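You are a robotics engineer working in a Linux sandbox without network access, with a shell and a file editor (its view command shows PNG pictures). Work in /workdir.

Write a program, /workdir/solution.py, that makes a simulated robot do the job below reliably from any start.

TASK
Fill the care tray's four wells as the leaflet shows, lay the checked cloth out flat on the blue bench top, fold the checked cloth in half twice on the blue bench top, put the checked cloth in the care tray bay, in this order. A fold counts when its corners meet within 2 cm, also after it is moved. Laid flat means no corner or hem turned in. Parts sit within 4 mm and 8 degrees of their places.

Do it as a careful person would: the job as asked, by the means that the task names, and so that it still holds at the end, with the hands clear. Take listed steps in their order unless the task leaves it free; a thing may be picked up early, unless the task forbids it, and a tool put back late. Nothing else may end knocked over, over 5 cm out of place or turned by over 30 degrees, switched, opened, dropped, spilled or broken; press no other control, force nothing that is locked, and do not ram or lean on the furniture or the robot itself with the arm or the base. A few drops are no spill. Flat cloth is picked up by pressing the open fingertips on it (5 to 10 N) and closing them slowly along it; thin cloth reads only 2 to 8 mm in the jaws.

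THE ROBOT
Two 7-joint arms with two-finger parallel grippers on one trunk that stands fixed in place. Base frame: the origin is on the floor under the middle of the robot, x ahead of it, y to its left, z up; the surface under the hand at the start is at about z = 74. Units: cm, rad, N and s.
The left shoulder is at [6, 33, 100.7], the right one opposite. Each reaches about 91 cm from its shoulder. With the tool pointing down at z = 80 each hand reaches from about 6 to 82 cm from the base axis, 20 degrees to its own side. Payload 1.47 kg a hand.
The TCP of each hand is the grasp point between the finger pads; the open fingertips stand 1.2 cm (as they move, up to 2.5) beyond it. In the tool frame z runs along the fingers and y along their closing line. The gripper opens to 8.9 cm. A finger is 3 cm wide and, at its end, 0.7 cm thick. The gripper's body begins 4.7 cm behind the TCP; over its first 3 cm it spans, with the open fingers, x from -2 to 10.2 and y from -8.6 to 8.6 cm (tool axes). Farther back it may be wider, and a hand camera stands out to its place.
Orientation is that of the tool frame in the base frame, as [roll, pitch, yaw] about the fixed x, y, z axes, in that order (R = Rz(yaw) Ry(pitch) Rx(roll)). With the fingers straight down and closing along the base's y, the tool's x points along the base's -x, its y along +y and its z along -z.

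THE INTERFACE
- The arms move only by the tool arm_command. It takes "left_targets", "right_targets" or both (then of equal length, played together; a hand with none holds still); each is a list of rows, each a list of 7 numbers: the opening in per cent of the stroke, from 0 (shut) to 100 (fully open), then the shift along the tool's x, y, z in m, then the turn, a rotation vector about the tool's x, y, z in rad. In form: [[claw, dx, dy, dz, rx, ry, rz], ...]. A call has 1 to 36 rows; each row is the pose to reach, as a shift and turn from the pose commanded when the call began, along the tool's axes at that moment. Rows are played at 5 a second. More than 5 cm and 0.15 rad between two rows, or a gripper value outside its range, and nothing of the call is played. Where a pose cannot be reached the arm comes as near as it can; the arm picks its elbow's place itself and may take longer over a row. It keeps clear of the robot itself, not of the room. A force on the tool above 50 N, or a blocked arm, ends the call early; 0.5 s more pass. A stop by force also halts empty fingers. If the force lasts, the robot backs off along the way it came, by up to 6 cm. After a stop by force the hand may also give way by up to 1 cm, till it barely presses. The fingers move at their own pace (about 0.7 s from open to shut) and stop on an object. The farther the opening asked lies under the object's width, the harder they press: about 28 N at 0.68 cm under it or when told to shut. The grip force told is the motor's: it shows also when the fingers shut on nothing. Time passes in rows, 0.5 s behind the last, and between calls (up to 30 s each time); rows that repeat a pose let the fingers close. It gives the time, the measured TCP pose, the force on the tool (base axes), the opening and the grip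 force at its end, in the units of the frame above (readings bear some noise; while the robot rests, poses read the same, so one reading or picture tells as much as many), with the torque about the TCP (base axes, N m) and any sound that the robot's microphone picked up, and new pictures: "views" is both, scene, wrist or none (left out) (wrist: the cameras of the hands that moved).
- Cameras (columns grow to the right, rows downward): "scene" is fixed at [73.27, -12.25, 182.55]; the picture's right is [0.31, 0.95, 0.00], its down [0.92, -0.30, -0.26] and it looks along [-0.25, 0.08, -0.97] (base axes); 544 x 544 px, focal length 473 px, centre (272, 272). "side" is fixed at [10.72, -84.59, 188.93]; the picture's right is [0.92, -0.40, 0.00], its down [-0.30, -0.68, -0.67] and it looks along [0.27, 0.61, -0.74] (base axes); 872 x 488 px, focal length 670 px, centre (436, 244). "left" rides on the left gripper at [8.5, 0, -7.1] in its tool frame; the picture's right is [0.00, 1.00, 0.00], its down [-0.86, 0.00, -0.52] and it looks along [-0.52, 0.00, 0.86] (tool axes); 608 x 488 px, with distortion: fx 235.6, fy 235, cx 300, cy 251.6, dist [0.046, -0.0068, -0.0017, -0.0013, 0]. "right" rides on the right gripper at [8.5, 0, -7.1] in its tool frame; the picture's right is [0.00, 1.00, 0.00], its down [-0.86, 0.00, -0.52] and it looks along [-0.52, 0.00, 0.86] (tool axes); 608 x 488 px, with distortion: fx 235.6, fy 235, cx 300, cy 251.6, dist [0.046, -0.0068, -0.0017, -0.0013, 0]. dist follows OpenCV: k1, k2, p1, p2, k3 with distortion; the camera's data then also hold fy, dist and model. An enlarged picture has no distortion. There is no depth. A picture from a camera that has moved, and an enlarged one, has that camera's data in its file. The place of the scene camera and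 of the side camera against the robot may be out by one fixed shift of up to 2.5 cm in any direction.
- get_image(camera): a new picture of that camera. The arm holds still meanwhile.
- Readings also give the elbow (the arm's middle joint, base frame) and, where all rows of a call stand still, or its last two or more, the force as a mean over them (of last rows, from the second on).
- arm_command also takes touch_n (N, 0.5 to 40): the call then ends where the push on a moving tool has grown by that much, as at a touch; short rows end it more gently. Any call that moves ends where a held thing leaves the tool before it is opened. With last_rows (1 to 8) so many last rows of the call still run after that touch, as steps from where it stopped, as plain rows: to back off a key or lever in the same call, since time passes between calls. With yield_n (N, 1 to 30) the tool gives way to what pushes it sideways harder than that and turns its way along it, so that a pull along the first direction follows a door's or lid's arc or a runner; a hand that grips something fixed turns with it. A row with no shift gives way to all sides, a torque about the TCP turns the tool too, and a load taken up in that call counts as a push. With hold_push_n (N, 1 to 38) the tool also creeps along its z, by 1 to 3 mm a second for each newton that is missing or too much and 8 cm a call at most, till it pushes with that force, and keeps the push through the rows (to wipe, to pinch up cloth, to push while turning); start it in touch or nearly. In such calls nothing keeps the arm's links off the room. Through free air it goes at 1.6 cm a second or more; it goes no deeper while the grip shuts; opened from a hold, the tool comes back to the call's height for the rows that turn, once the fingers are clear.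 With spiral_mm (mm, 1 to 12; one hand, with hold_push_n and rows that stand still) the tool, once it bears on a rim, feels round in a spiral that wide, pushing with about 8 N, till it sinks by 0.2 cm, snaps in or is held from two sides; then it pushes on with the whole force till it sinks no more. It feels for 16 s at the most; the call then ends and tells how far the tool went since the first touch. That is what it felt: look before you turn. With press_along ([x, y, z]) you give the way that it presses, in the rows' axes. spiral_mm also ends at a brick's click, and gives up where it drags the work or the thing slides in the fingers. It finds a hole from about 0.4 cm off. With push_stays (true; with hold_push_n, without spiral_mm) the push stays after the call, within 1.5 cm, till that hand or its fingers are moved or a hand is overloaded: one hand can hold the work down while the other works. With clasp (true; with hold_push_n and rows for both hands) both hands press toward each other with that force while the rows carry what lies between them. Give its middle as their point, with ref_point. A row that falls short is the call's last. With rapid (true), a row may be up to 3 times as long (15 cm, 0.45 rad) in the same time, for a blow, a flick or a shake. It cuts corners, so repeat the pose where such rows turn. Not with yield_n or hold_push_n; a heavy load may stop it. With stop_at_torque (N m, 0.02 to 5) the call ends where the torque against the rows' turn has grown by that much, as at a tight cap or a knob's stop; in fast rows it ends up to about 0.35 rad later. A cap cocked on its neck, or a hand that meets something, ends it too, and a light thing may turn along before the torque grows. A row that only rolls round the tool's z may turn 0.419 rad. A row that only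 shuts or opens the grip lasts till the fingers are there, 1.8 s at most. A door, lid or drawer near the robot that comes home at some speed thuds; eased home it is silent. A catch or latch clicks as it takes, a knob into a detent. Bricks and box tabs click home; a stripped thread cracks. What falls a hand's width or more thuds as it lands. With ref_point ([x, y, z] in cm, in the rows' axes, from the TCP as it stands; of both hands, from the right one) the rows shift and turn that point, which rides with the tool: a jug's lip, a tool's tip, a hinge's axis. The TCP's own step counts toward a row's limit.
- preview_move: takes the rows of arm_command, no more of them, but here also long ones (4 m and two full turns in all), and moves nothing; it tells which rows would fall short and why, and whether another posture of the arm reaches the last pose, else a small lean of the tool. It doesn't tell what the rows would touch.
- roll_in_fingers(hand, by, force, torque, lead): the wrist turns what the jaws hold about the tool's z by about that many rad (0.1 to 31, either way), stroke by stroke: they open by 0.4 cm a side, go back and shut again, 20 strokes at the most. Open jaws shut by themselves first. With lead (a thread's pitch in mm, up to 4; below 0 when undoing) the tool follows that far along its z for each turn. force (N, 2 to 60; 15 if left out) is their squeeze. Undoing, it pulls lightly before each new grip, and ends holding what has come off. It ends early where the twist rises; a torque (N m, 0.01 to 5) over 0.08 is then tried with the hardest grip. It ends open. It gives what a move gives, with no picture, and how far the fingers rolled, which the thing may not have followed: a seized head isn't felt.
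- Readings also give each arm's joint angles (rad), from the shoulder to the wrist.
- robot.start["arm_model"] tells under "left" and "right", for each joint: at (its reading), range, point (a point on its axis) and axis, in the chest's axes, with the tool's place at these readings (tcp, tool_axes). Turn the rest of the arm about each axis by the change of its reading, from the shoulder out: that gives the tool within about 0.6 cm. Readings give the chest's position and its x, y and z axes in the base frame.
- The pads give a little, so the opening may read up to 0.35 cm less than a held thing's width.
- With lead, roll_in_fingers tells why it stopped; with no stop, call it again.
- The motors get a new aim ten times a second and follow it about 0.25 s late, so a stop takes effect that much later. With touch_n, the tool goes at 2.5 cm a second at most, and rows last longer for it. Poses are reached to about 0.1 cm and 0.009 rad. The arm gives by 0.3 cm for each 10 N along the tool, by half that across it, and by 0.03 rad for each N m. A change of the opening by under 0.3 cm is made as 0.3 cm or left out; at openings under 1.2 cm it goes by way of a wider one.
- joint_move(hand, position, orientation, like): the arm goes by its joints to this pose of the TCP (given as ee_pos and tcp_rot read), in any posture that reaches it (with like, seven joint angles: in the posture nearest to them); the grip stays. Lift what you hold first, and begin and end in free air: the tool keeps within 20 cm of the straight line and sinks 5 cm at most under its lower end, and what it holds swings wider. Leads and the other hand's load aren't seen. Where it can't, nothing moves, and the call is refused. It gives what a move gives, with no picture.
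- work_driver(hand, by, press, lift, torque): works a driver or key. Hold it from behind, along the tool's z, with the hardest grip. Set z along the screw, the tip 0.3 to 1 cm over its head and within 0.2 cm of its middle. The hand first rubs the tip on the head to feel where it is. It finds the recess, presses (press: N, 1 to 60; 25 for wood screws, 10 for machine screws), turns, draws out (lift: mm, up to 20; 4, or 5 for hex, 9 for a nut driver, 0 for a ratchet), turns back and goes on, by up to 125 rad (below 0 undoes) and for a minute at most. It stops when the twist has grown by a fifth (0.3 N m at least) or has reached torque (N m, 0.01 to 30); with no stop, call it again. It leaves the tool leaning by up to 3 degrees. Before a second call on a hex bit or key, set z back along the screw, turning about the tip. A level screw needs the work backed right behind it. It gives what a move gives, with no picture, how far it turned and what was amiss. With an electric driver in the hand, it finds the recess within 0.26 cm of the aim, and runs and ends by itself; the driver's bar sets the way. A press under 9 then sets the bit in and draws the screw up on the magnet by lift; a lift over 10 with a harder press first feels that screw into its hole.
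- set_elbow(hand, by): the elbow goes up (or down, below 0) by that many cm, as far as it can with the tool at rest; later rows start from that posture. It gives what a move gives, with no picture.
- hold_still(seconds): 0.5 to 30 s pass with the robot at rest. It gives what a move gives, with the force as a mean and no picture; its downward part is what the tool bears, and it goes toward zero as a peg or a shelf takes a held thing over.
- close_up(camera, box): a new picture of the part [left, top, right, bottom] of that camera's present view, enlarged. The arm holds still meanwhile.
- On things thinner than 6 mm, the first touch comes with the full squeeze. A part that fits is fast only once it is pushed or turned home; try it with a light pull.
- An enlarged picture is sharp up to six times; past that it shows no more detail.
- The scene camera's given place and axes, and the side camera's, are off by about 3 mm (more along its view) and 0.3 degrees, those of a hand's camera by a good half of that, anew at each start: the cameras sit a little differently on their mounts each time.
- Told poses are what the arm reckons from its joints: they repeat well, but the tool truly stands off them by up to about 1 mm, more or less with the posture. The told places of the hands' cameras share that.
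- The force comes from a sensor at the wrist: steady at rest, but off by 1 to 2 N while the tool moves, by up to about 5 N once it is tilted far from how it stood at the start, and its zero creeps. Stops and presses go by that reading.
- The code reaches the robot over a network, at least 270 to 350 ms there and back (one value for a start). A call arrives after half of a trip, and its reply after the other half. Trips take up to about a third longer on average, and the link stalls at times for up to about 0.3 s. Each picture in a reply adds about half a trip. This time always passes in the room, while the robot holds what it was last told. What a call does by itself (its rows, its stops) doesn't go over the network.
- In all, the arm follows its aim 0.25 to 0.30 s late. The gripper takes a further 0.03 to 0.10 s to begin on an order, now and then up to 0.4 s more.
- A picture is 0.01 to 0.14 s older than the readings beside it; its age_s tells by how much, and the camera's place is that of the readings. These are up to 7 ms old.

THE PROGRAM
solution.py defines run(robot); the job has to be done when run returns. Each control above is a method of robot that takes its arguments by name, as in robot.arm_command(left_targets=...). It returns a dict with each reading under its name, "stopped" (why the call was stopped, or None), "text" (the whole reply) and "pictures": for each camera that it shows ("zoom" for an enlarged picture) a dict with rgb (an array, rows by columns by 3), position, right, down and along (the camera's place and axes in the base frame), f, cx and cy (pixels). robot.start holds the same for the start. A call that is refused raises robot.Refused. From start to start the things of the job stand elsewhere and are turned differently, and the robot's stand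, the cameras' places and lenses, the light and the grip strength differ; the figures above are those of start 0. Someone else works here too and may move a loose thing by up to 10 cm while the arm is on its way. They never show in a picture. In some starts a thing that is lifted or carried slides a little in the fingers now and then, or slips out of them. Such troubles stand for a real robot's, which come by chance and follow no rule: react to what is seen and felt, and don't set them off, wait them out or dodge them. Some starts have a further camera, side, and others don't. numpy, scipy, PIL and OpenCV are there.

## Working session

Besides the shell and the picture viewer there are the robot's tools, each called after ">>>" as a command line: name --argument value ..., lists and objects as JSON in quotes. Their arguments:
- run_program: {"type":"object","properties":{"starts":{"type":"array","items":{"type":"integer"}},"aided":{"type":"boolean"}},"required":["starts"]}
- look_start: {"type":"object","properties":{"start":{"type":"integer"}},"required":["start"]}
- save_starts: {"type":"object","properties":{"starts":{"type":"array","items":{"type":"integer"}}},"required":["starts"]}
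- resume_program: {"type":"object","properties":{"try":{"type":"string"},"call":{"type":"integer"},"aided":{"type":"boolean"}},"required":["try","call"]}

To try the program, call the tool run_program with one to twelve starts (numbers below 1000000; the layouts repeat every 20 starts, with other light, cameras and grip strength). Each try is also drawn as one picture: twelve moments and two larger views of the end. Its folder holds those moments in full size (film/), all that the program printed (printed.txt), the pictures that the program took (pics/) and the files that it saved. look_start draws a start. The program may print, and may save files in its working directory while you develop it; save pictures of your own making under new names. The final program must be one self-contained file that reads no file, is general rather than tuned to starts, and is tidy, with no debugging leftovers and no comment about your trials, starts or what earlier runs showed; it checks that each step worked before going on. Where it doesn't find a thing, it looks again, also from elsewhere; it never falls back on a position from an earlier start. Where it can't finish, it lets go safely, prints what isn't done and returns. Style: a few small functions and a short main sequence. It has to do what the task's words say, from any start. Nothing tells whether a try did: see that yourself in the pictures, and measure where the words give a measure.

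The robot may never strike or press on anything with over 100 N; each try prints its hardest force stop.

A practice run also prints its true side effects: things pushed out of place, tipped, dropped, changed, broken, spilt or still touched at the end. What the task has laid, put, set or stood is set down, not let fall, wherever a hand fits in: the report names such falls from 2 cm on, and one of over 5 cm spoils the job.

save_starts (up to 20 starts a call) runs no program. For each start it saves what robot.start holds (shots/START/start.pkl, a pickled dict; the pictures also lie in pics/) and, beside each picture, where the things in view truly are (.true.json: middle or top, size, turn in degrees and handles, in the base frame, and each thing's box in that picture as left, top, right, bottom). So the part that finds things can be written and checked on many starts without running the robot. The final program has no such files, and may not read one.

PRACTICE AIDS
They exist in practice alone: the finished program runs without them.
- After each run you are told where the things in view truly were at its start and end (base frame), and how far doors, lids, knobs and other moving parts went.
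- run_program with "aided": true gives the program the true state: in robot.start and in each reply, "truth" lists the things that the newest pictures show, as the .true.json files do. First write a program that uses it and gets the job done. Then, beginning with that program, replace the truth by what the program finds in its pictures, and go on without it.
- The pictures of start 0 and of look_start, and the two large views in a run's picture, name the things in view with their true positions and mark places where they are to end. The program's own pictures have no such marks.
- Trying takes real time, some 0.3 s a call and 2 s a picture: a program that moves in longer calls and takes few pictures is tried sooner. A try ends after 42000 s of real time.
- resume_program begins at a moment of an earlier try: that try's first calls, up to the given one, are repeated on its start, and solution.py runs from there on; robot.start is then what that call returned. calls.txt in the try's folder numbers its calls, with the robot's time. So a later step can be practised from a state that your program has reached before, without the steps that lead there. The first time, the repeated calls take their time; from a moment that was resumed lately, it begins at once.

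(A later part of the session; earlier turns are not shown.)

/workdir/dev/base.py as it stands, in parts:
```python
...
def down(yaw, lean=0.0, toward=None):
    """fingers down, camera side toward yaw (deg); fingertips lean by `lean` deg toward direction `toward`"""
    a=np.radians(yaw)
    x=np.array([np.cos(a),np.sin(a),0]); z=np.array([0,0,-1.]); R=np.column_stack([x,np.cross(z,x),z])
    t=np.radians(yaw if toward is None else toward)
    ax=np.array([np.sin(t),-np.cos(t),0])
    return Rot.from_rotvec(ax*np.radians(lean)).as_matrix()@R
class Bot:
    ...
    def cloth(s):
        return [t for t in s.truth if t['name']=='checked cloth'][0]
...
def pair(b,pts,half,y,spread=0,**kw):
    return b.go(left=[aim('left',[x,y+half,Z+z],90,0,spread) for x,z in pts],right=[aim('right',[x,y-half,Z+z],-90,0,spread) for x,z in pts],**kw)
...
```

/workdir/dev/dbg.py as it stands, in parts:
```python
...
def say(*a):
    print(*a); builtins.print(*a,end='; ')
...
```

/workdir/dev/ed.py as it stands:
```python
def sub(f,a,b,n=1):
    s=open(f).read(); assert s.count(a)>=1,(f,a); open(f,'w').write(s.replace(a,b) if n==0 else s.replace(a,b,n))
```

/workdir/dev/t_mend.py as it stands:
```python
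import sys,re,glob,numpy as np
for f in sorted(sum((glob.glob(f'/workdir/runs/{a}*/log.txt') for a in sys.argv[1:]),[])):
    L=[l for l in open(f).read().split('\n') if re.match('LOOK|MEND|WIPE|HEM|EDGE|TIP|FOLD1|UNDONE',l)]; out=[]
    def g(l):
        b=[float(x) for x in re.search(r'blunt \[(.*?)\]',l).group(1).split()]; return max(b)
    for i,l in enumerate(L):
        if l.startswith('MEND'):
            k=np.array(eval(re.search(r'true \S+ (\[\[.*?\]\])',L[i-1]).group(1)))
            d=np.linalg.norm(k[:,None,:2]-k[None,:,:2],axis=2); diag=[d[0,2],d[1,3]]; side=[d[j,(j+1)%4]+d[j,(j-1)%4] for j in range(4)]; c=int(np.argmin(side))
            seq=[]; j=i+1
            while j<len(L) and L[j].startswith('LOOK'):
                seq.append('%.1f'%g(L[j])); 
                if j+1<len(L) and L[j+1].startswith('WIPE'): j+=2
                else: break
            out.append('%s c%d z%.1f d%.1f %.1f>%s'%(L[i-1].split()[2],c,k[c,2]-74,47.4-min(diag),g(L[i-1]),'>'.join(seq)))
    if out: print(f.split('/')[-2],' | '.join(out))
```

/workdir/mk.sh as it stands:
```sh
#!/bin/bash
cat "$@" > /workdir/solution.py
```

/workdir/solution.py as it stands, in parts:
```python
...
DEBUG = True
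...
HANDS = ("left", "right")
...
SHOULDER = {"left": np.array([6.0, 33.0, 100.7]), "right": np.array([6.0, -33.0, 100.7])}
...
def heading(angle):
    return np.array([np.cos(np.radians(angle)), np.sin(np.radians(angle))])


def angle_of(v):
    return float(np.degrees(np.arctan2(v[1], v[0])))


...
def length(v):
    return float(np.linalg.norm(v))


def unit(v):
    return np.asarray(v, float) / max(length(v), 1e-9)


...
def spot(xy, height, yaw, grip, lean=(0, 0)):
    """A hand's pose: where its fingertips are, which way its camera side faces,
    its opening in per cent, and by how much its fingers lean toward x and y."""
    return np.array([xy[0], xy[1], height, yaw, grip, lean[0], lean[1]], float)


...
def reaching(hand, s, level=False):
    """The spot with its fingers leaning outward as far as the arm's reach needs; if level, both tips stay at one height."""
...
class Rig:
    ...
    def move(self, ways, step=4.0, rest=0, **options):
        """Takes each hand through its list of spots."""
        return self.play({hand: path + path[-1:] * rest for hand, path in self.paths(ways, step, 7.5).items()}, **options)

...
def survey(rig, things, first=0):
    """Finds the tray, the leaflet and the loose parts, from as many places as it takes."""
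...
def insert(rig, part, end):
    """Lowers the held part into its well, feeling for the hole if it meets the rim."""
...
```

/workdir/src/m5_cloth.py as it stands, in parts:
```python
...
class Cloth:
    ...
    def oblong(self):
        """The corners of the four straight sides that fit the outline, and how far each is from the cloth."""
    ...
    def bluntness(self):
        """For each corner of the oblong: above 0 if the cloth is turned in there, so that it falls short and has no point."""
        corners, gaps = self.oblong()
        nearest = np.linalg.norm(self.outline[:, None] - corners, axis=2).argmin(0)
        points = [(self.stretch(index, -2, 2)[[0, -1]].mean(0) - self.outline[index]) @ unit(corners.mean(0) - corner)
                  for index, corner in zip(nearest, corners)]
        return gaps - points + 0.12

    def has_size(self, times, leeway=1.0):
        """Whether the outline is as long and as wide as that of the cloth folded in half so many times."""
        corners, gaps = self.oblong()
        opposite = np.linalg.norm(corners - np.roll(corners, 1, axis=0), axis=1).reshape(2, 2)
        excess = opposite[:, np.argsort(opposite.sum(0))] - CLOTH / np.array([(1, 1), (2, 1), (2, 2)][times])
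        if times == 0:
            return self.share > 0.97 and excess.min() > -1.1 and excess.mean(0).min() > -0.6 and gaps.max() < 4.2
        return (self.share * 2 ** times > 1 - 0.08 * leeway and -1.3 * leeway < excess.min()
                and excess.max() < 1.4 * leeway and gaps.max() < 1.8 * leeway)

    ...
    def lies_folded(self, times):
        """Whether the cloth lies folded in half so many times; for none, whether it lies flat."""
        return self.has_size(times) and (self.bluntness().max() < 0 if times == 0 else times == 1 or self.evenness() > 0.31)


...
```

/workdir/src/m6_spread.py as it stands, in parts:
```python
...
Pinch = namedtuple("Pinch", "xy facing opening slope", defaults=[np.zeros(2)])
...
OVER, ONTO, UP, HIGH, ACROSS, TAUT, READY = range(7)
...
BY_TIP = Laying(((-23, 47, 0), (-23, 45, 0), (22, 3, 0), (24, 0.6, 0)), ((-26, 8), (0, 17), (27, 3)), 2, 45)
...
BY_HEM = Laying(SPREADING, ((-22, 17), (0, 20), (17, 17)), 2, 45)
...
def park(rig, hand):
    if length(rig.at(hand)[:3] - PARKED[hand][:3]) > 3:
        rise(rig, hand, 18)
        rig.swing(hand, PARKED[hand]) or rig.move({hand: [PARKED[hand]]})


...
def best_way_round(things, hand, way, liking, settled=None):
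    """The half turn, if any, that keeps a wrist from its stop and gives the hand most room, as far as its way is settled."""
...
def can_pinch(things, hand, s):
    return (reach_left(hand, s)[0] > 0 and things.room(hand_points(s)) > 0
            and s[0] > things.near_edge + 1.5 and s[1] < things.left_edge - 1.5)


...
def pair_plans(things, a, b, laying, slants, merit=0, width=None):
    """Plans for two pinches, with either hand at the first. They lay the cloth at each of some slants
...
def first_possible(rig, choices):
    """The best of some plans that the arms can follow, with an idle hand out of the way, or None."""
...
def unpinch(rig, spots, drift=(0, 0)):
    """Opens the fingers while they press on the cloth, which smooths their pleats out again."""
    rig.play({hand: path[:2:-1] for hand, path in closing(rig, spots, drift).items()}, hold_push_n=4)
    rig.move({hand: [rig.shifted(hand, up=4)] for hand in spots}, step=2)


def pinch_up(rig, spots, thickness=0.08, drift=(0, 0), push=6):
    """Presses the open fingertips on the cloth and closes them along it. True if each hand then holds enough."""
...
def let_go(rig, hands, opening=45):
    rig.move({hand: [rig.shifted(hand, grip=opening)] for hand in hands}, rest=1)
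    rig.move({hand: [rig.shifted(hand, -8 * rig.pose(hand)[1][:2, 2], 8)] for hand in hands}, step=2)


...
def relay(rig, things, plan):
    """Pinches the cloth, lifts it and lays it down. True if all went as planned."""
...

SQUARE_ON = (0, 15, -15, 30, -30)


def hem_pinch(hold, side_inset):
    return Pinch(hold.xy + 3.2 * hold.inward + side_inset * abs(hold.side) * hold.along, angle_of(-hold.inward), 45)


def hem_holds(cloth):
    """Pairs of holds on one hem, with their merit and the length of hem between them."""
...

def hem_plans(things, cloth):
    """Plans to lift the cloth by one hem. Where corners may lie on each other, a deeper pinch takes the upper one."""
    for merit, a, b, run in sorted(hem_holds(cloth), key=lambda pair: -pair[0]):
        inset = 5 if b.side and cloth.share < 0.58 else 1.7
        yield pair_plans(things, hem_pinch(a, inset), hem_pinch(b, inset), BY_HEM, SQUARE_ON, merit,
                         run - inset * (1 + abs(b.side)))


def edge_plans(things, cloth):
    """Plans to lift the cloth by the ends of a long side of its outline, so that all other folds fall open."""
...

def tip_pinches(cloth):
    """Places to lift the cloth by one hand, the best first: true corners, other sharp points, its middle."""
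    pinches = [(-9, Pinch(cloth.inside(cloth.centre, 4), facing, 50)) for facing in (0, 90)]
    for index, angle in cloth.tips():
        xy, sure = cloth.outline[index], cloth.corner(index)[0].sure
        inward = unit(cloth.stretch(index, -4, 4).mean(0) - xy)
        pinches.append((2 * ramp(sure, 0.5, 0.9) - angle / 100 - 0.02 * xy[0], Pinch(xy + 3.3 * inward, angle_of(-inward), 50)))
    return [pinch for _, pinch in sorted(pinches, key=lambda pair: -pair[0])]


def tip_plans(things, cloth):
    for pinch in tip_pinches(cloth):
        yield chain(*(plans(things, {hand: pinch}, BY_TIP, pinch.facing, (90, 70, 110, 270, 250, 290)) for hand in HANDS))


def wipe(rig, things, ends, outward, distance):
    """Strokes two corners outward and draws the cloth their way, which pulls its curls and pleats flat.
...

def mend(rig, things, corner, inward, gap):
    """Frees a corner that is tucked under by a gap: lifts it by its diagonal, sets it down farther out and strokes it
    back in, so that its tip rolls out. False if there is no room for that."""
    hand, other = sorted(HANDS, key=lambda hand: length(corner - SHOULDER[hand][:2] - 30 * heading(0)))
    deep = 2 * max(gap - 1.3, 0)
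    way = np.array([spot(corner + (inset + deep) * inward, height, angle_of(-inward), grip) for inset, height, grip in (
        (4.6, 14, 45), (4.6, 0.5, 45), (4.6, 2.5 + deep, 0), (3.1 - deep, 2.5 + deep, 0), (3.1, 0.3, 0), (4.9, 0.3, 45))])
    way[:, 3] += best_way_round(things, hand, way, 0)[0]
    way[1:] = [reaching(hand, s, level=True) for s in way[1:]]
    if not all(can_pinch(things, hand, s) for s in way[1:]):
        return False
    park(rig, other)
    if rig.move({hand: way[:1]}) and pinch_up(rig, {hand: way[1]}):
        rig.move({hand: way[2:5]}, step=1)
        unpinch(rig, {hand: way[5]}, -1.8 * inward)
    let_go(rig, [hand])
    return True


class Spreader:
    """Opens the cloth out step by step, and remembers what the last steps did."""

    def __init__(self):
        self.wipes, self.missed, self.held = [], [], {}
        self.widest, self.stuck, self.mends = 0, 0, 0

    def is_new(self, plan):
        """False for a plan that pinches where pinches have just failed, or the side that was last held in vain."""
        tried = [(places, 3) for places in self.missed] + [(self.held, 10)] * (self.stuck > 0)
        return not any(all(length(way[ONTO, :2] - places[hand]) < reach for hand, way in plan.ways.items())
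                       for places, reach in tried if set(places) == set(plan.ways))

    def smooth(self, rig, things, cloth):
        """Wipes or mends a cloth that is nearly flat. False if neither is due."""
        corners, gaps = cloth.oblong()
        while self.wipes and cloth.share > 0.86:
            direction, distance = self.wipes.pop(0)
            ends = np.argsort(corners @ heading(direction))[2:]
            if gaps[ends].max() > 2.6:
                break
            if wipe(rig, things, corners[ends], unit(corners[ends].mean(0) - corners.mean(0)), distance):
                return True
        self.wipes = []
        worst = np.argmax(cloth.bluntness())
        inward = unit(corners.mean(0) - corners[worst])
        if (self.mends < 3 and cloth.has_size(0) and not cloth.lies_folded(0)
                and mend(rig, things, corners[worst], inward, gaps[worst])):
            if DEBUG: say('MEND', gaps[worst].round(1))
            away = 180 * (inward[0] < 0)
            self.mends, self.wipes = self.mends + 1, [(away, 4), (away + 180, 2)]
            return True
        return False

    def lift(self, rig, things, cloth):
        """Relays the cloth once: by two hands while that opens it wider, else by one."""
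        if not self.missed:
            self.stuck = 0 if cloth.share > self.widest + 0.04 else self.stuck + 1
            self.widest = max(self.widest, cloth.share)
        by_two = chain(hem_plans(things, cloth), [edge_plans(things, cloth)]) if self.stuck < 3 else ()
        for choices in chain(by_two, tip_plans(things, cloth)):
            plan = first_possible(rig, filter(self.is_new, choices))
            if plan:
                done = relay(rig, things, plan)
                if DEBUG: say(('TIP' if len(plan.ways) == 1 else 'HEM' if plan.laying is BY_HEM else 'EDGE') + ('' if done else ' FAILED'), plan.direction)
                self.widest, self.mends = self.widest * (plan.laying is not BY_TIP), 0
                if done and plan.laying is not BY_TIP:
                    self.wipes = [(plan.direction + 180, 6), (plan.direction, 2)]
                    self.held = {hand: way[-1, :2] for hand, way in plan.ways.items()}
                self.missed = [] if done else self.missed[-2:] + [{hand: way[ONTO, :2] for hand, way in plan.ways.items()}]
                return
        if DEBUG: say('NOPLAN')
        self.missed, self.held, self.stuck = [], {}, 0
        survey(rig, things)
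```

```bash
cd /workdir && cat dev/dbg.py && nproc
```

```text
# ---- debugging helpers (not part of the final program)
import builtins
def print(*a):
    with open('log.txt','a') as f: builtins.print(*a,file=f)
def say(*a):
    print(*a); builtins.print(*a,end='; ')
def err(rig,part,well):
    try:
        t=tr(rig,part.name); print('  TRUE',part.name,np.round(np.array(t['centre'][:2])-well,2),'foot',t['foot_top_z'][0],'tilt',t['tilt'],'t',rig.now['t'])
    except Exception as e: pass
_call=Rig.call
_n=[0]
def _dbg_call(self,control,**a):
    _n[0]+=1; r=_call(self,control,**a)
    if r.get('truth'): self.truth=r['truth']
    if r.get('stopped'): print('   STOP call %d t=%s'%(_n[0],r.get('t')),r['stopped'][:90])
    sh=[k+': '+str(v)[:110] for k,v in r.items() if 'short' in k]
    if sh and control!='preview_move': print('   SHORT',sh)
    return r
Rig.call=_dbg_call
def tr(rig,name='checked cloth'):
    return [t for t in getattr(rig,'truth',None) or rig.robot.start['truth'] if t['name']==name][0]
def cc(rig,tag=''):
    if 'truth' not in rig.robot.start: return
    c=tr(rig); print('  ',tag,'t',rig.now['t'],'corners',c['own_corners'],'open',c['lies_open'],'top',c['top_z']); return np.array(c['own_corners'])[:,:2]
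def info(rig,hs=HANDS,tag=''):
    for h in hs: print('  ',tag,h,np.round(rig.at(h),1).tolist(),'F',rig.now[h+'_force'],'open',rig.opening(h),'ff',rig.now[h+'_finger_force'],'q',np.round(rig.now[h+'_joint angles'],1).tolist())
def fz(rig,hs=HANDS):
    for h in hs: rig.call('close_up',camera=h,box=[200,190,400,340])
def top(rig,h,xy):
    a=bearing(h,xy)
    if not rig.move({h:[spot(np.array(xy)-10.3*heading(a),30.4,a,100,31*heading(a))]}): print('top short')
    return rig.call('close_up',camera=h,box=[130,30,470,310])['pictures']['zoom']
def mism(k):
    d=lambda i,j: length(k[i,:2]-k[j,:2])
    return min((max(d(0,1),d(2,3)),max(d(0,3),d(1,2)))), max(d(i,j) for i in range(4) for j in range(i))
def show(rig,cloth,things):
    import pickle
    try: t=tr(rig); k=np.array(t['own_corners']); op=t['lies_open']
    except Exception: k=np.zeros((4,3)); op=None
    c,g=cloth.oblong(); m=mism(k)
    print('LOOK call',_n[0],'t',rig.now['t'],'area %.1f'%(100*cloth.share),'true',op,k.tolist(),'sides',np.linalg.norm(c-np.roll(c,1,0),axis=1).round(1),'gaps',g.round(1),'mism %.1f %.1f'%m,'blunt',cloth.bluntness().round(1),'even %.2f'%cloth.evenness())
    builtins.print('%d: %.0f%%'%(_n[0],100*cloth.share)+(' (%.1f)'%(m[1] if m[1]<5 else m[0]) if 0<m[0]<5 else ''),end=' ')
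    if len(_looks)>=ROUNDS: raise Trouble('debug cap')
    _looks.append(dict(call=_n[0],true=k,pic=_last[0],centre=cloth.centre,op=op,tray=tuple(things.tray))); pickle.dump(_looks,open('looks.pkl','wb'))
_looks=[]; _last=[None]
_snap=snapshot
def snapshot(*a,**k):
    _last[0]=v=_snap(*a,**k); _last[0]=dict(v.__dict__,rgb=v.rgb.astype('u1')); return v

def folded(rig,plan):
    if 'truth' not in rig.robot.start: return
    k=np.array(tr(rig)['own_corners']); print('  FOLDED ahead/side/z',np.c_[turned(k[:,:2]-plan.middle,-plan.direction),k[:,2]-74].round(1).tolist())
2
```

```bash
cd /workdir && cat dev/x33.py; echo ------; cat dev/ed.py; python3 dev/t_mend.py 084 | tail -40
```

```text
ROUNDS=30
def run(robot):
    global unpinch
    rig,T=begin(robot); T.cloth=K(rig)[:,:2].mean(0)
    cl=look_at_cloth(rig,T); cs,g=cl.oblong(); w=np.argmax(cl.bluntness()); c=cs[w]; inw=unit(cs.mean(0)-c); i=np.argmin(np.linalg.norm(K(rig)[:,:2]-c,axis=1))
    def rel(tag): q=K(rig)[i]; say(tag,np.r_[(q[:2]-c)@inw,cross(q[:2]-c,inw),q[2]-74])
    def ideal(tag): k=K(rig); say(tag,[round(47.4-length(k[j,:2]-k[j+2,:2]),1) for j in (0,1)],k[:,2]-74)
    say(c,inw); rel('start')
    h,o=sorted(HANDS, key=lambda hand: length(c - SHOULDER[hand][:2] - 30 * heading(0)))
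    way = np.array([spot(c + inset * inw, height, angle_of(-inw), grip) for inset, height, grip in (
        (4.6, 14, 45), (4.6, 0.5, 45), (4.6, 2.9, 0), (2.7, 2.9, 0), (3.1, 0.3, 0), (4.9, 0.3, 45))])
    way[:, 3] += best_way_round(T, h, way, 0)[0]; way[1:] = [reaching(h, s, level=True) for s in way[1:]]; say(h,way[1])
    park(rig,o); rig.move({h:way[:1]}); pinch_up(rig,{h:way[1]}); rel('\npinched'); peek(rig,h,(230,210,370,340))
    rig.move({h:way[2:4]},step=1); rel('up'); peek(rig,h,(230,210,370,340))
    rig.move({h:way[4:5]},step=1); rel('down'); peek(rig,h,(230,210,370,340))
    unpinch(rig,{h:way[5]},-1.8*inw); rel('free'); let_go(rig,[h])
    cl=look_at_cloth(rig,T)
    holds=sorted(hem_holds(cl),key=lambda p:-p[0])
    for merit,a,b,run_ in holds:
        if min(length(a.xy-c),length(b.xy-c))<10: continue
        ps=[hem_pinch(x,1.7) for x in (a,b)]
        plan=first_possible(rig,pair_plans(T,*[p._replace(facing=p.facing+180) for p in ps],BY_HEM,SQUARE_ON,merit,run_-1.7*(1+abs(b.side))))
        if plan: break
    say('\nFLIP',relay(rig,T,plan),plan.direction); ideal('flipped')
    S=Spreader(); S.mends=9; S.wipes=[(plan.direction + 180, 6), (plan.direction, 2)]
    while True:
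        cl=look_at_cloth(rig,T); say(cl.bluntness())
        if not S.smooth(rig,T,cl): break
        ideal('\nwiped')
------
def sub(f,a,b,n=1):
    s=open(f).read(); assert s.count(a)>=1,(f,a); open(f,'w').write(s.replace(a,b) if n==0 else s.replace(a,b,n))
084_start100 235 c1 z0.1 d2.2 1.3>1.5>1.5>1.5 | 273 c1 z0.1 d2.2 1.5>1.4>1.5>1.4 | 311 c1 z0.1 d2.2 1.4>1.4>1.7>1.5 | 388 c1 z0.1 d2.1 1.3>1.4>1.4>1.4 | 426 c1 z0.1 d2.1 1.4>1.4>1.5>1.3 | 464 c1 z0.1 d2.0 1.3>1.5 | 491 c1 z0.1 d2.5 1.4>1.2>1.4>1.4 | 529 c1 z0.1 d2.2 1.4>1.3>1.6>1.4 | 567 c1 z0.1 d2.2 1.4>1.3>1.6>1.4
084_start101 262 c1 z0.1 d3.3 1.2>0.8>-0.3 | 652 c1 z0.6 d5.6 2.1>1.6>0.8 | 717 c1 z0.1 d3.4 1.5>1.3>1.4
084_start102 211 c3 z0.1 d2.4 1.2>0.8>-0.2>-0.6 | 444 c1 z0.1 d3.4 1.3>1.2>0.0>-0.6 | 661 c1 z0.1 d2.9 1.4>1.3>1.4>1.4
084_start93 245 c3 z0.1 d3.5 0.4>-0.0>-0.3>-0.7 | 721 c3 z0.1 d4.9 0.4>1.1>1.1
084_start95 383 c3 z0.1 d3.0 0.8>0.8>0.2>-0.5
084_start96 525 c3 z0.4 d9.3 2.1>2.2>1.6>2.5 | 563 c3 z0.2 d9.3 2.5>2.9>1.9>2.2 | 601 c3 z0.2 d9.1 2.2>1.7>1.5>2.5 | 680 c0 z0.2 d6.2 1.6>1.1>0.9
084_start98 158 c3 z0.1 d2.0 1.1>2.3>-0.4>-0.8
```

```bash
cd /workdir && for d in runs/084*; do echo "== $d"; cat $d/printed.txt | head -c 1100; echo; done
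```

```text
== runs/084_start100
filled 68 142.9; 75: 29% TIP 90; 94: 34% EDGE FAILED 180; 110: 35% TIP 90; 131: 39% EDGE 180; 149: 58% HEM 0; 167: 62% HEM 180; 185: 90% WIPE 2; 196: 94% HEM 0; 213: 99% WIPE 6; 224: 101% WIPE 2; 235: 102% MEND 1.4; 251: 99% WIPE 4; 262: 102% WIPE 2; 273: 102% MEND 1.5; 289: 99% WIPE 4; 300: 102% WIPE 2; 311: 102% MEND 1.5; 327: 99% WIPE 4; 338: 102% WIPE 2; 349: 102% HEM 0; 366: 95% WIPE 6; 377: 101% WIPE 2; 388: 102% MEND 1.5; 404: 99% WIPE 4; 415: 102% WIPE 2; 426: 102% MEND 1.5; 442: 99% WIPE 4; 453: 102% WIPE 2; 464: 102% MEND 1.5; 480: 99% WIPE 3; UNDONE; 491: 102% MEND 1.5; 507: 99% WIPE 4; 518: 102% WIPE 2; 529: 102% MEND 1.5; 545: 99% WIPE 4; 556: 102% WIPE 2; 567: 102% MEND 1.5; 583: 99% WIPE 4; 594: 102% WIPE 2; 605: 102% HEM 0; 622: 95% TROUBLE debug cap; 
== runs/084_start101
SPIRAL wax tin; filled 73 137.9; 78: 30% TIP 90; 97: 35% EDGE 0; 117: 48% HEM FAILED 180; 133: 48% EDGE 0; 153: 47% HEM FAILED 180; 169: 46% EDGE FAILED 180; 185: 45% TIP 90; 203: 43% EDGE 0; 223: 48% HEM 180; 240: 86% WIPE 6; 251: 97% WIPE 2; 262: 99% MEND 1.3; 276: 96% WIPE 4; 287: 99% FOLD1 120; 306: 52% (0.7) FOLD2 195; 328: 27% (2.2) 343: 27% (2.3) TOW 0.27; 357: 27% (2.7) UNDONE; 359: 26% (2.7) TIP 290; 385: 26% (2.8) TIP 90; 406: 22% (4.0) TIP 90; 427: 21% (3.9) TIP 90; 448: 21% (4.2) TIP 90; 469: 19% TIP 90; 490: 22% TIP 90; 511: 24% TIP 90; 532: 20% TIP 90; 553: 22% (4.8) TIP 90; 574: 19% TIP 90; 593: 38% EDGE 0; 613: 46% HEM 180; 630: 92% WIPE 6; 641: 98% WIPE 2; 652: 99% MEND 2.1; 666: 89% WIPE 2; 677: 97% HEM 0; 695: 93% WIPE 6; 706: 101% WIPE 2; 717: 101% MEND 1.6; 730: 97% WIPE 4; 741: 101% TROUBLE debug cap; 
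== runs/084_start102
RETRY scouring salt jar 94.3; filled 87 185.2; 94: 28% TIP 90; 111: 30% EDGE 180; 131: 41% EDGE 180; 151: 43% EDGE 180; 171: 46% HEM 0; 189: 96% WIPE 6; 200: 100% WIPE 2; 211: 101% MEND 1.5; 228: 98% WIPE 4; 239: 101% WIPE 2; 250: 102% FOLD1 120; 269: 52% (0.4) FOLD2 195; 291: 27% (1.6) TOW 0.48; 305: 27% (1.3) UNDONE; 307: 27% (1.3) HEM FAILED 0; 328: 41% TIP 90; 348: 30% EDGE 180; 368: 40% HEM 0; 386: 80% EDGE 0; 404: 75% EDGE 180; 422: 89% WIPE 6; 433: 100% WIPE 2; 444: 101% MEND 1.5; 461: 97% WIPE 4; 472: 101% WIPE 2; 483: 101% FOLD1 120; 502: 52% (0.6) FOLD2 195; 524: 28% (4.1) UNDONE; 526: 28% (4.1) HEM FAILED 180; 546: 36% TIP 90; 564: 36% EDGE 0; 582: 67% HEM 180; 600: 92% WIPE 6; 611: 94% WIPE 2; 622: 96% HEM 180; 639: 91% WIPE 6; 650: 101% WIPE 2; 661: 102% MEND 1.5; 677: 99% WIPE 4; 688: 101% WIPE 2; 699: 102% TROUBLE debug cap; 
== runs/084_start103
filled 69 130.3; 74: 28% TIP 90; 93: 36% EDGE 180; 111: 70% HEM 0; 128: 72% HEM 0; 145: 87% HEM 180; 163: 100% WIPE 6; 174: 102% WIPE 2; 185: 103% FOLD1 240; 204: 52% (0.4) FOLD2 195; 226: 27% (2.2) TOW 0.41; 240: 26% (1.3) SEATED 4; 
== runs/084_start92
filled 68 135.8; 75: 33% TIP 90; 92: 40% HEM 0; 110: 89% WIPE 6; 121: 99% WIPE 2; 132: 100% FOLD1 120; 151: 52% (0.6) FOLD2 195; 173: 26% (3.5) TOW 0.36; 187: 26% (3.1) SEATED 4; 
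== runs/084_start93
filled 68 134.5; 75: 29% TIP 90; 94: 31% EDGE 0; 114: 47% EDGE 0; 132: 52% EDGE 0; 152: 46% EDGE FAILED 180; 168: 47% TIP 90; 186: 45% EDGE 180; 206: 50% HEM 0; 223: 95% WIPE 6; 234: 100% WIPE 2; 245: 101% MEND 0.9; 262: 97% WIPE 4; 273: 101% WIPE 2; 284: 102% FOLD1 120; 303: 53% (3.1) FOLD2 FAILED 195; 324: 50% (2.7) FOLD2 FAILED 195; 345: 49% (2.6) FOLD2 195; 367: 27% (3.0) UNDONE; 369: 28% (3.0) TIP 90; 392: 18% (2.6) TIP 90; 414: 20% (3.7) TIP 90; 436: 33% EDGE FAILED 180; 454: 38% EDGE 0; 474: 52% HEM 180; 492: 94% WIPE 6; 503: 101% WIPE 2; 514: 102% FOLD1 120; 533: 53% (1.3) FOLD2 FAILED 195; 554: 50% (2.7) FOLD2 FAILED 195; 575: 48% (3.7) FOLD2 180; 597: 28% (4.4) UNDONE; 599: 28% (4.4) TIP 90; 620: 37% TIP 90; 644: 29% EDGE FAILED 0; 660: 31% TIP 90; 681: 34% EDGE 180; 699: 88% WIPE 6; 710: 93% WIPE 2; 721: 99% MEND 1.2; 737: 99% WIPE 4; 748: 101% TROUBLE debug cap; 
== runs/084_start94
filled 70 147.2; 80: 25% TIP 90; 101: 31% EDGE 0; 121: 45% EDGE 0; 141: 53% HEM 180; 159: 95% WIPE 6; 170: 100% WIPE 2; 181: 100% FOLD1 240; 200: 51% (0.4) FOLD2 195; 222: 27% (1.5) TOW 0.48; 236: 26% (1.0) SEATED 4; 
== runs/084_start95
RETRY scouring salt jar 98.2; filled 87 181.4; 94: 28% TIP 90; 111: 52% EDGE FAILED 180; 127: 51% TIP FAILED 90; 144: 51% TIP FAILED 290; 158: 23% TIP 90; 182: 32% EDGE 0; 202: 53% HEM 180; 220: 91% WIPE 6; 231: 96% WIPE 2; 242: 99% FOLD1 120; 261: 52% (0.6) FOLD2 180; 283: 29% (1.9) UNDONE; 285: 29% (1.9) TIP 90; 305: 37% EDGE 180; 325: 50% EDGE 0; 343: 46% HEM 180; 361: 93% WIPE 6; 372: 100% WIPE 2; 383: 100% MEND 1.2; 399: 97% WIPE 4; 410: 100% WIPE 2; 421: 101% FOLD1 120; 440: 52% (0.9) FOLD2 180; 462: 27% (2.6) TOW 0.45; 477: 26% (1.7) SEATED 4; 
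== runs/084_start96
RETRY wax tin 63.9; RETRY scouring salt jar 121.0; filled 105 197.5; 112: 27% TIP 70; 131: 35% EDGE 180; 149: 76% HEM 0; 166: 98% WIPE 6; 177: 102% WIPE 2; 188: 102% FOLD1 120; 207: 52% (0.5) FOLD2 195; 229: 27% (2.7) TOW 0.35; 244: 27% (2.9) UNDONE; 246: 27% (2.9) TIP 110; 264: 25% (3.9) TIP 70; 283: 41% EDGE 180; 301: 67% HEM 0; 319: 94% WIPE 6; 330: 100% WIPE 2; 341: 100% FOLD1 120; 360: 52% (1.0) FOLD2 195; 382: 28% (4.6) UNDONE; 384: 28% (4.6) TIP 70; 404: 24% (2.3) TIP 70; 424: 24% (3.6) TIP 70; 445: 40% EDGE 0; 465: 48% EDGE 0; 485: 54% HEM 180; 503: 94% WIPE 6; 514: 98% WIPE 2; 525: 98% MEND 2.5; 541: 95% WIPE 4; 552: 98% WIPE 2; 563: 99% MEND 2.5; 579: 95% WIPE 4; 590: 99% WIPE 2; 601: 99% MEND 2.4; 618: 90% WIPE 4; 629: 97% WIPE 2; 640: 99% HEM 0; 658: 92% WIPE 6; 669: 100% WIPE 2; 680: 100% MEND 1.7; 696: 97% WIPE 4; 707: 100% TROUBLE debug cap; 
== runs/084_start97
filled 69 140.3; 79: 24% TIP 90; 100: 38% EDGE 0; 118: 59% HEM 180; 136: 92% WIPE 6; 147: 100% WIPE 2; 158: 100% FOLD1 120; 177: 51% (0.4) FOLD2 195; 199: 25% (1.7) TOW 0.51; 214: 26% (1.4) SEATED 4; 
== runs/084_start98
SPIRAL wax tin; filled 69 132.2; 79: 25% TIP 90; 100: 33% EDGE 0; 118: 61% HEM 180; 136: 93% WIPE 6; 147: 99% WIPE 2; 158: 100% MEND 1.3; 172: 95% WIPE 4; 183: 101% WIPE 2; 194: 101% FOLD1 240; 213: 51% (0.4) FOLD2 195; 235: 26% (3.4) TOW 0.39; 249: 26% (2.4) SEATED 4; 
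== runs/084_start99
filled 68 131.4; 75: 28% TIP 90; 94: 37% HEM 0; 112: 70% HEM 180; 130: 96% WIPE 6; 141: 101% WIPE 2; 152: 101% FOLD1 -60; 171: 52% (0.5) FOLD2 195; 193: 26% (1.5) TOW 0.48; 207: 26% (1.2) SEATED 4; 
```

```bash
cd /workdir && cat > /tmp/e1.py <<'EOF'
import sys; sys.path.insert(0,'dev')
from ed import sub
f='src/m6_spread.py'
s=open(f).read()
a=s.index('def mend('); b=s.index('class Spreader')
s=s[:a]+'''def mending_ways(things, hand, corner, inward, gap):
    """Ways to lift a corner by its diagonal, set it down farther out and stroke it back in, each with another bite."""
    deep = 2 * max(gap - 1.3, 0)
    for bite, slant in ((4.6, 0), (5.3, 15), (4.2, -20)):
        way = np.array([spot(corner + (bite + deep - out) * inward, height, angle_of(-inward) + slant, grip) for out, height, grip in (
            (0, 14, 45), (0, 0.5, 45), (0, 2.5 + deep, 0), (1.5 + deep, 2.5 + deep, 0), (1.5, 0.3, 0), (-0.3, 0.3, 45))])
        way[:, 3] += best_way_round(things, hand, way, 0)[0]
        way[1:] = [reaching(hand, s, level=True) for s in way[1:]]
        if all(can_pinch(things, hand, s) for s in way[1:]):
            yield way


def mend(rig, things, corner, inward, gap):
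    """Rolls out the tip of a corner that is tucked under by a gap. False if there is no room for that."""
    hand, other = sorted(HANDS, key=lambda hand: length(corner - SHOULDER[hand][:2] - 30 * heading(0)))
    ways = list(mending_ways(things, hand, corner, inward, gap))
    if not ways:
        return False
    park(rig, other)
    for way, push in zip(ways, (6, 9, 9)):
        if rig.move({hand: way[:1]}) and pinch_up(rig, {hand: way[1]}, push=push):
            rig.move({hand: way[2:5]}, step=1)
            unpinch(rig, {hand: way[5]}, -1.8 * inward)
            break
    let_go(rig, [hand])
    return True


'''+s[b:]
a=s.index('class Spreader')
s=s[:a]+'''class Spreader:
    """Opens the cloth out step by step, and remembers what the last steps did."""

    def __init__(self):
        self.wipes, self.missed, self.held = [], [], []
        self.widest, self.stuck, self.mends = 0, 0, 0

    def is_new(self, plan):
        """False for a plan that pinches where pinches have just failed, or where the cloth was last held in vain."""
        pinches = [way[ONTO, :2] for way in plan.ways.values()]
        tried = [(places, 3) for places in self.missed] + [(self.held, 10)] * (self.stuck > 0 or len(self.held) == 1)
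        return not any(spatial.distance.cdist(pinches, places).min(1).max() < reach
                       for places, reach in tried if len(places) == len(pinches))

    def smooth(self, rig, things, cloth):
        """Wipes or mends a cloth that is nearly flat. False if neither is due."""
        corners, gaps = cloth.oblong()
        while self.wipes and cloth.share > 0.86:
            direction, distance = self.wipes.pop(0)
            ends = np.argsort(corners @ heading(direction))[2:]
            if gaps[ends].max() > 2.6:
                break
            if wipe(rig, things, corners[ends], unit(corners[ends].mean(0) - corners.mean(0)), distance):
                return True
        self.wipes = []
        worst = np.argmax(cloth.bluntness())
        inward = unit(corners.mean(0) - corners[worst])
        if (self.mends < MENDS and cloth.has_size(0) and not cloth.lies_folded(0)
                and mend(rig, things, corners[worst], inward, gaps[worst])):
            if DEBUG: say('MEND', gaps[worst].round(1))
            away = 180 * (inward[0] < 0)
            self.mends, self.wipes = self.mends + 1, [(away, 4), (away + 180, 2)]
            return True
        return False

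    def choices(self, things, cloth):
        """Groups of plans, the best first: by two hands while that opens the cloth wider, else by one.
        A cloth with a corner that stays tucked under is turned over."""
        if self.stuck < 3:
            if self.mends == MENDS:
                yield from hem_plans(things, cloth, cloth.oblong()[0][np.argmax(cloth.bluntness())])
            yield from hem_plans(things, cloth)
            yield edge_plans(things, cloth)
        yield from tip_plans(things, cloth, layered=len(self.held) == 1 or cloth.has_size(2, leeway=3))

    def lift(self, rig, things, cloth):
        """Lifts the cloth and lays it down once."""
        if not self.missed:
            self.stuck = 0 if cloth.share > self.widest + 0.04 else self.stuck + 1
            self.widest = max(self.widest, cloth.share)
        for choices in self.choices(things, cloth):
            plan = first_possible(rig, filter(self.is_new, choices))
            if plan:
                done = relay(rig, things, plan)
                if DEBUG: say(('TIP' if len(plan.ways) == 1 else ('FLIP' if self.mends == MENDS else 'HEM') if plan.laying is BY_HEM else 'EDGE') + ('' if done else ' FAILED'), plan.direction)
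                self.widest, self.mends = self.widest * (plan.laying is not BY_TIP and self.mends < MENDS), 0
                if done:
                    self.wipes = [(plan.direction + 180, 6), (plan.direction, 2)] * (plan.laying is not BY_TIP)
                    self.held = [way[-1, :2] for way in plan.ways.values()]
                self.missed = [] if done else self.missed[-2:] + [[way[ONTO, :2] for way in plan.ways.values()]]
                return
        if DEBUG: say('NOPLAN')
        self.missed, self.held, self.stuck = [], [], 0
        survey(rig, things)
'''
open(f,'w').write(s)
sub(f,'SQUARE_ON = (0, 15, -15, 30, -30)\n','SQUARE_ON = (0, 15, -15, 30, -30)\nMENDS = 2            # how often a tucked corner is worked on before the cloth is turned over\n')
sub(f,'''def hem_pinch(hold, side_inset):
    return Pinch(hold.xy + 3.2 * hold.inward + side_inset * abs(hold.side) * hold.along, angle_of(-hold.inward), 45)
''','''def hem_pinch(hold, side_inset, turn_over):
    xy = hold.xy + 3.2 * hold.inward + side_inset * abs(hold.side) * hold.along
    return Pinch(xy, angle_of(hold.inward if turn_over else -hold.inward), 45)
''')
sub(f,'''def hem_plans(things, cloth):
    """Plans to lift the cloth by one hem. Where corners may lie on each other, a deeper pinch takes the upper one."""
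    for merit, a, b, run in sorted(hem_holds(cloth), key=lambda pair: -pair[0]):
        inset = 5 if b.side and cloth.share < 0.58 else 1.7
        yield pair_plans(things, hem_pinch(a, inset), hem_pinch(b, inset), BY_HEM, SQUARE_ON, merit,
                         run - inset * (1 + abs(b.side)))
''','''def hem_plans(things, cloth, tuck=None):
    """Plans to lift the cloth by one hem; given a tuck, by a hem away from it, and to lay it upside down.
    Where corners may lie on each other, a deeper pinch takes the upper one."""
    for merit, a, b, run in sorted(hem_holds(cloth), key=lambda pair: -pair[0]):
        if tuck is None or min(length(a.xy - tuck), length(b.xy - tuck)) > 10:
            inset = 5 if b.side and cloth.share < 0.58 else 1.7
            yield pair_plans(things, *(hem_pinch(hold, inset, tuck is not None) for hold in (a, b)), BY_HEM, SQUARE_ON, merit,
                             run - inset * (1 + abs(b.side)))
''')
sub(f,'def tip_pinches(cloth):','def tip_pinches(cloth, inset):')
sub(f,'Pinch(xy + 3.3 * inward,','Pinch(xy + inset * inward,')
sub(f,'''def tip_plans(things, cloth):
    for pinch in tip_pinches(cloth):
''','''def tip_plans(things, cloth, layered):
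    """Plans to lift the cloth by one hand. Where layers end together, a deeper pinch takes the upper one."""
    for pinch in tip_pinches(cloth, 5.5 if layered else 3.3):
''')
sub('src/m5_cloth.py','excess.max() < 1.4 * leeway','excess.max() < (1.1 + 0.3 * times) * leeway')
EOF
python3 /tmp/e1.py && echo "ROUNDS=26" > dev/r.py && ./mk.sh src/m[0-7]*.py dev/dbg.py dev/r.py && python3 -c "import ast;ast.parse(open('solution.py').read())" && python3 -m pyflakes solution.py 2>&1 | head; cat dev/t_plan.py
```

```text
python3.13: No module named pyflakes
import sys,time; sys.path.insert(0,'/workdir/dev')
from look1 import *
g=load('m0_head','m1_motion','m2_view','m3_find','m4_fill','m5_cloth','m6_spread','m7_fold'); globals().update(g)
def setup(a):
    l=get(a); T=Things(); T.tray=Tray(np.array(l['tray'][0]),l['tray'][1]); b=T.tray.centre+(16.4,33)
    T.near_edge=b[0]-34; T.left_edge=b[1]+62; T.leaflet=(b[0]+12.5,b[1]-9); T.note_placed(PARTS)
    return T,Cloth(mk(l['pic']),grid(np.array(l['centre']),27,0.1),T.tray,T.near_edge)
def top(ch,n=2):
    return [(round(float(p.merit),1),p.middle.round().tolist(),int(p.direction),{h[0]:np.round(w[1,[0,1,3]]).tolist() for h,w in p.ways.items()}) for p in sorted(ch,key=lambda p:-p.merit)[:n]]
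if __name__=='__main__':
  for a in sys.argv[1:]:
    T,c=setup(a); t=time.time(); print(a,round(c.share,2))
    if c.lies_folded(0): print(' F1',top(first_fold_plans(T,c)))
    elif c.lies_folded(1): print(' F2',top(second_fold_plans(T,c,240)))
    else:
        for ch in list(hem_plans(T,c))[:3]: print(' H',top(ch,1))
        print(' E',top(edge_plans(T,c),1)); print(' T',top(next(tip_plans(T,c)),1))
    print(' %.1fs'%(time.time()-t))
```

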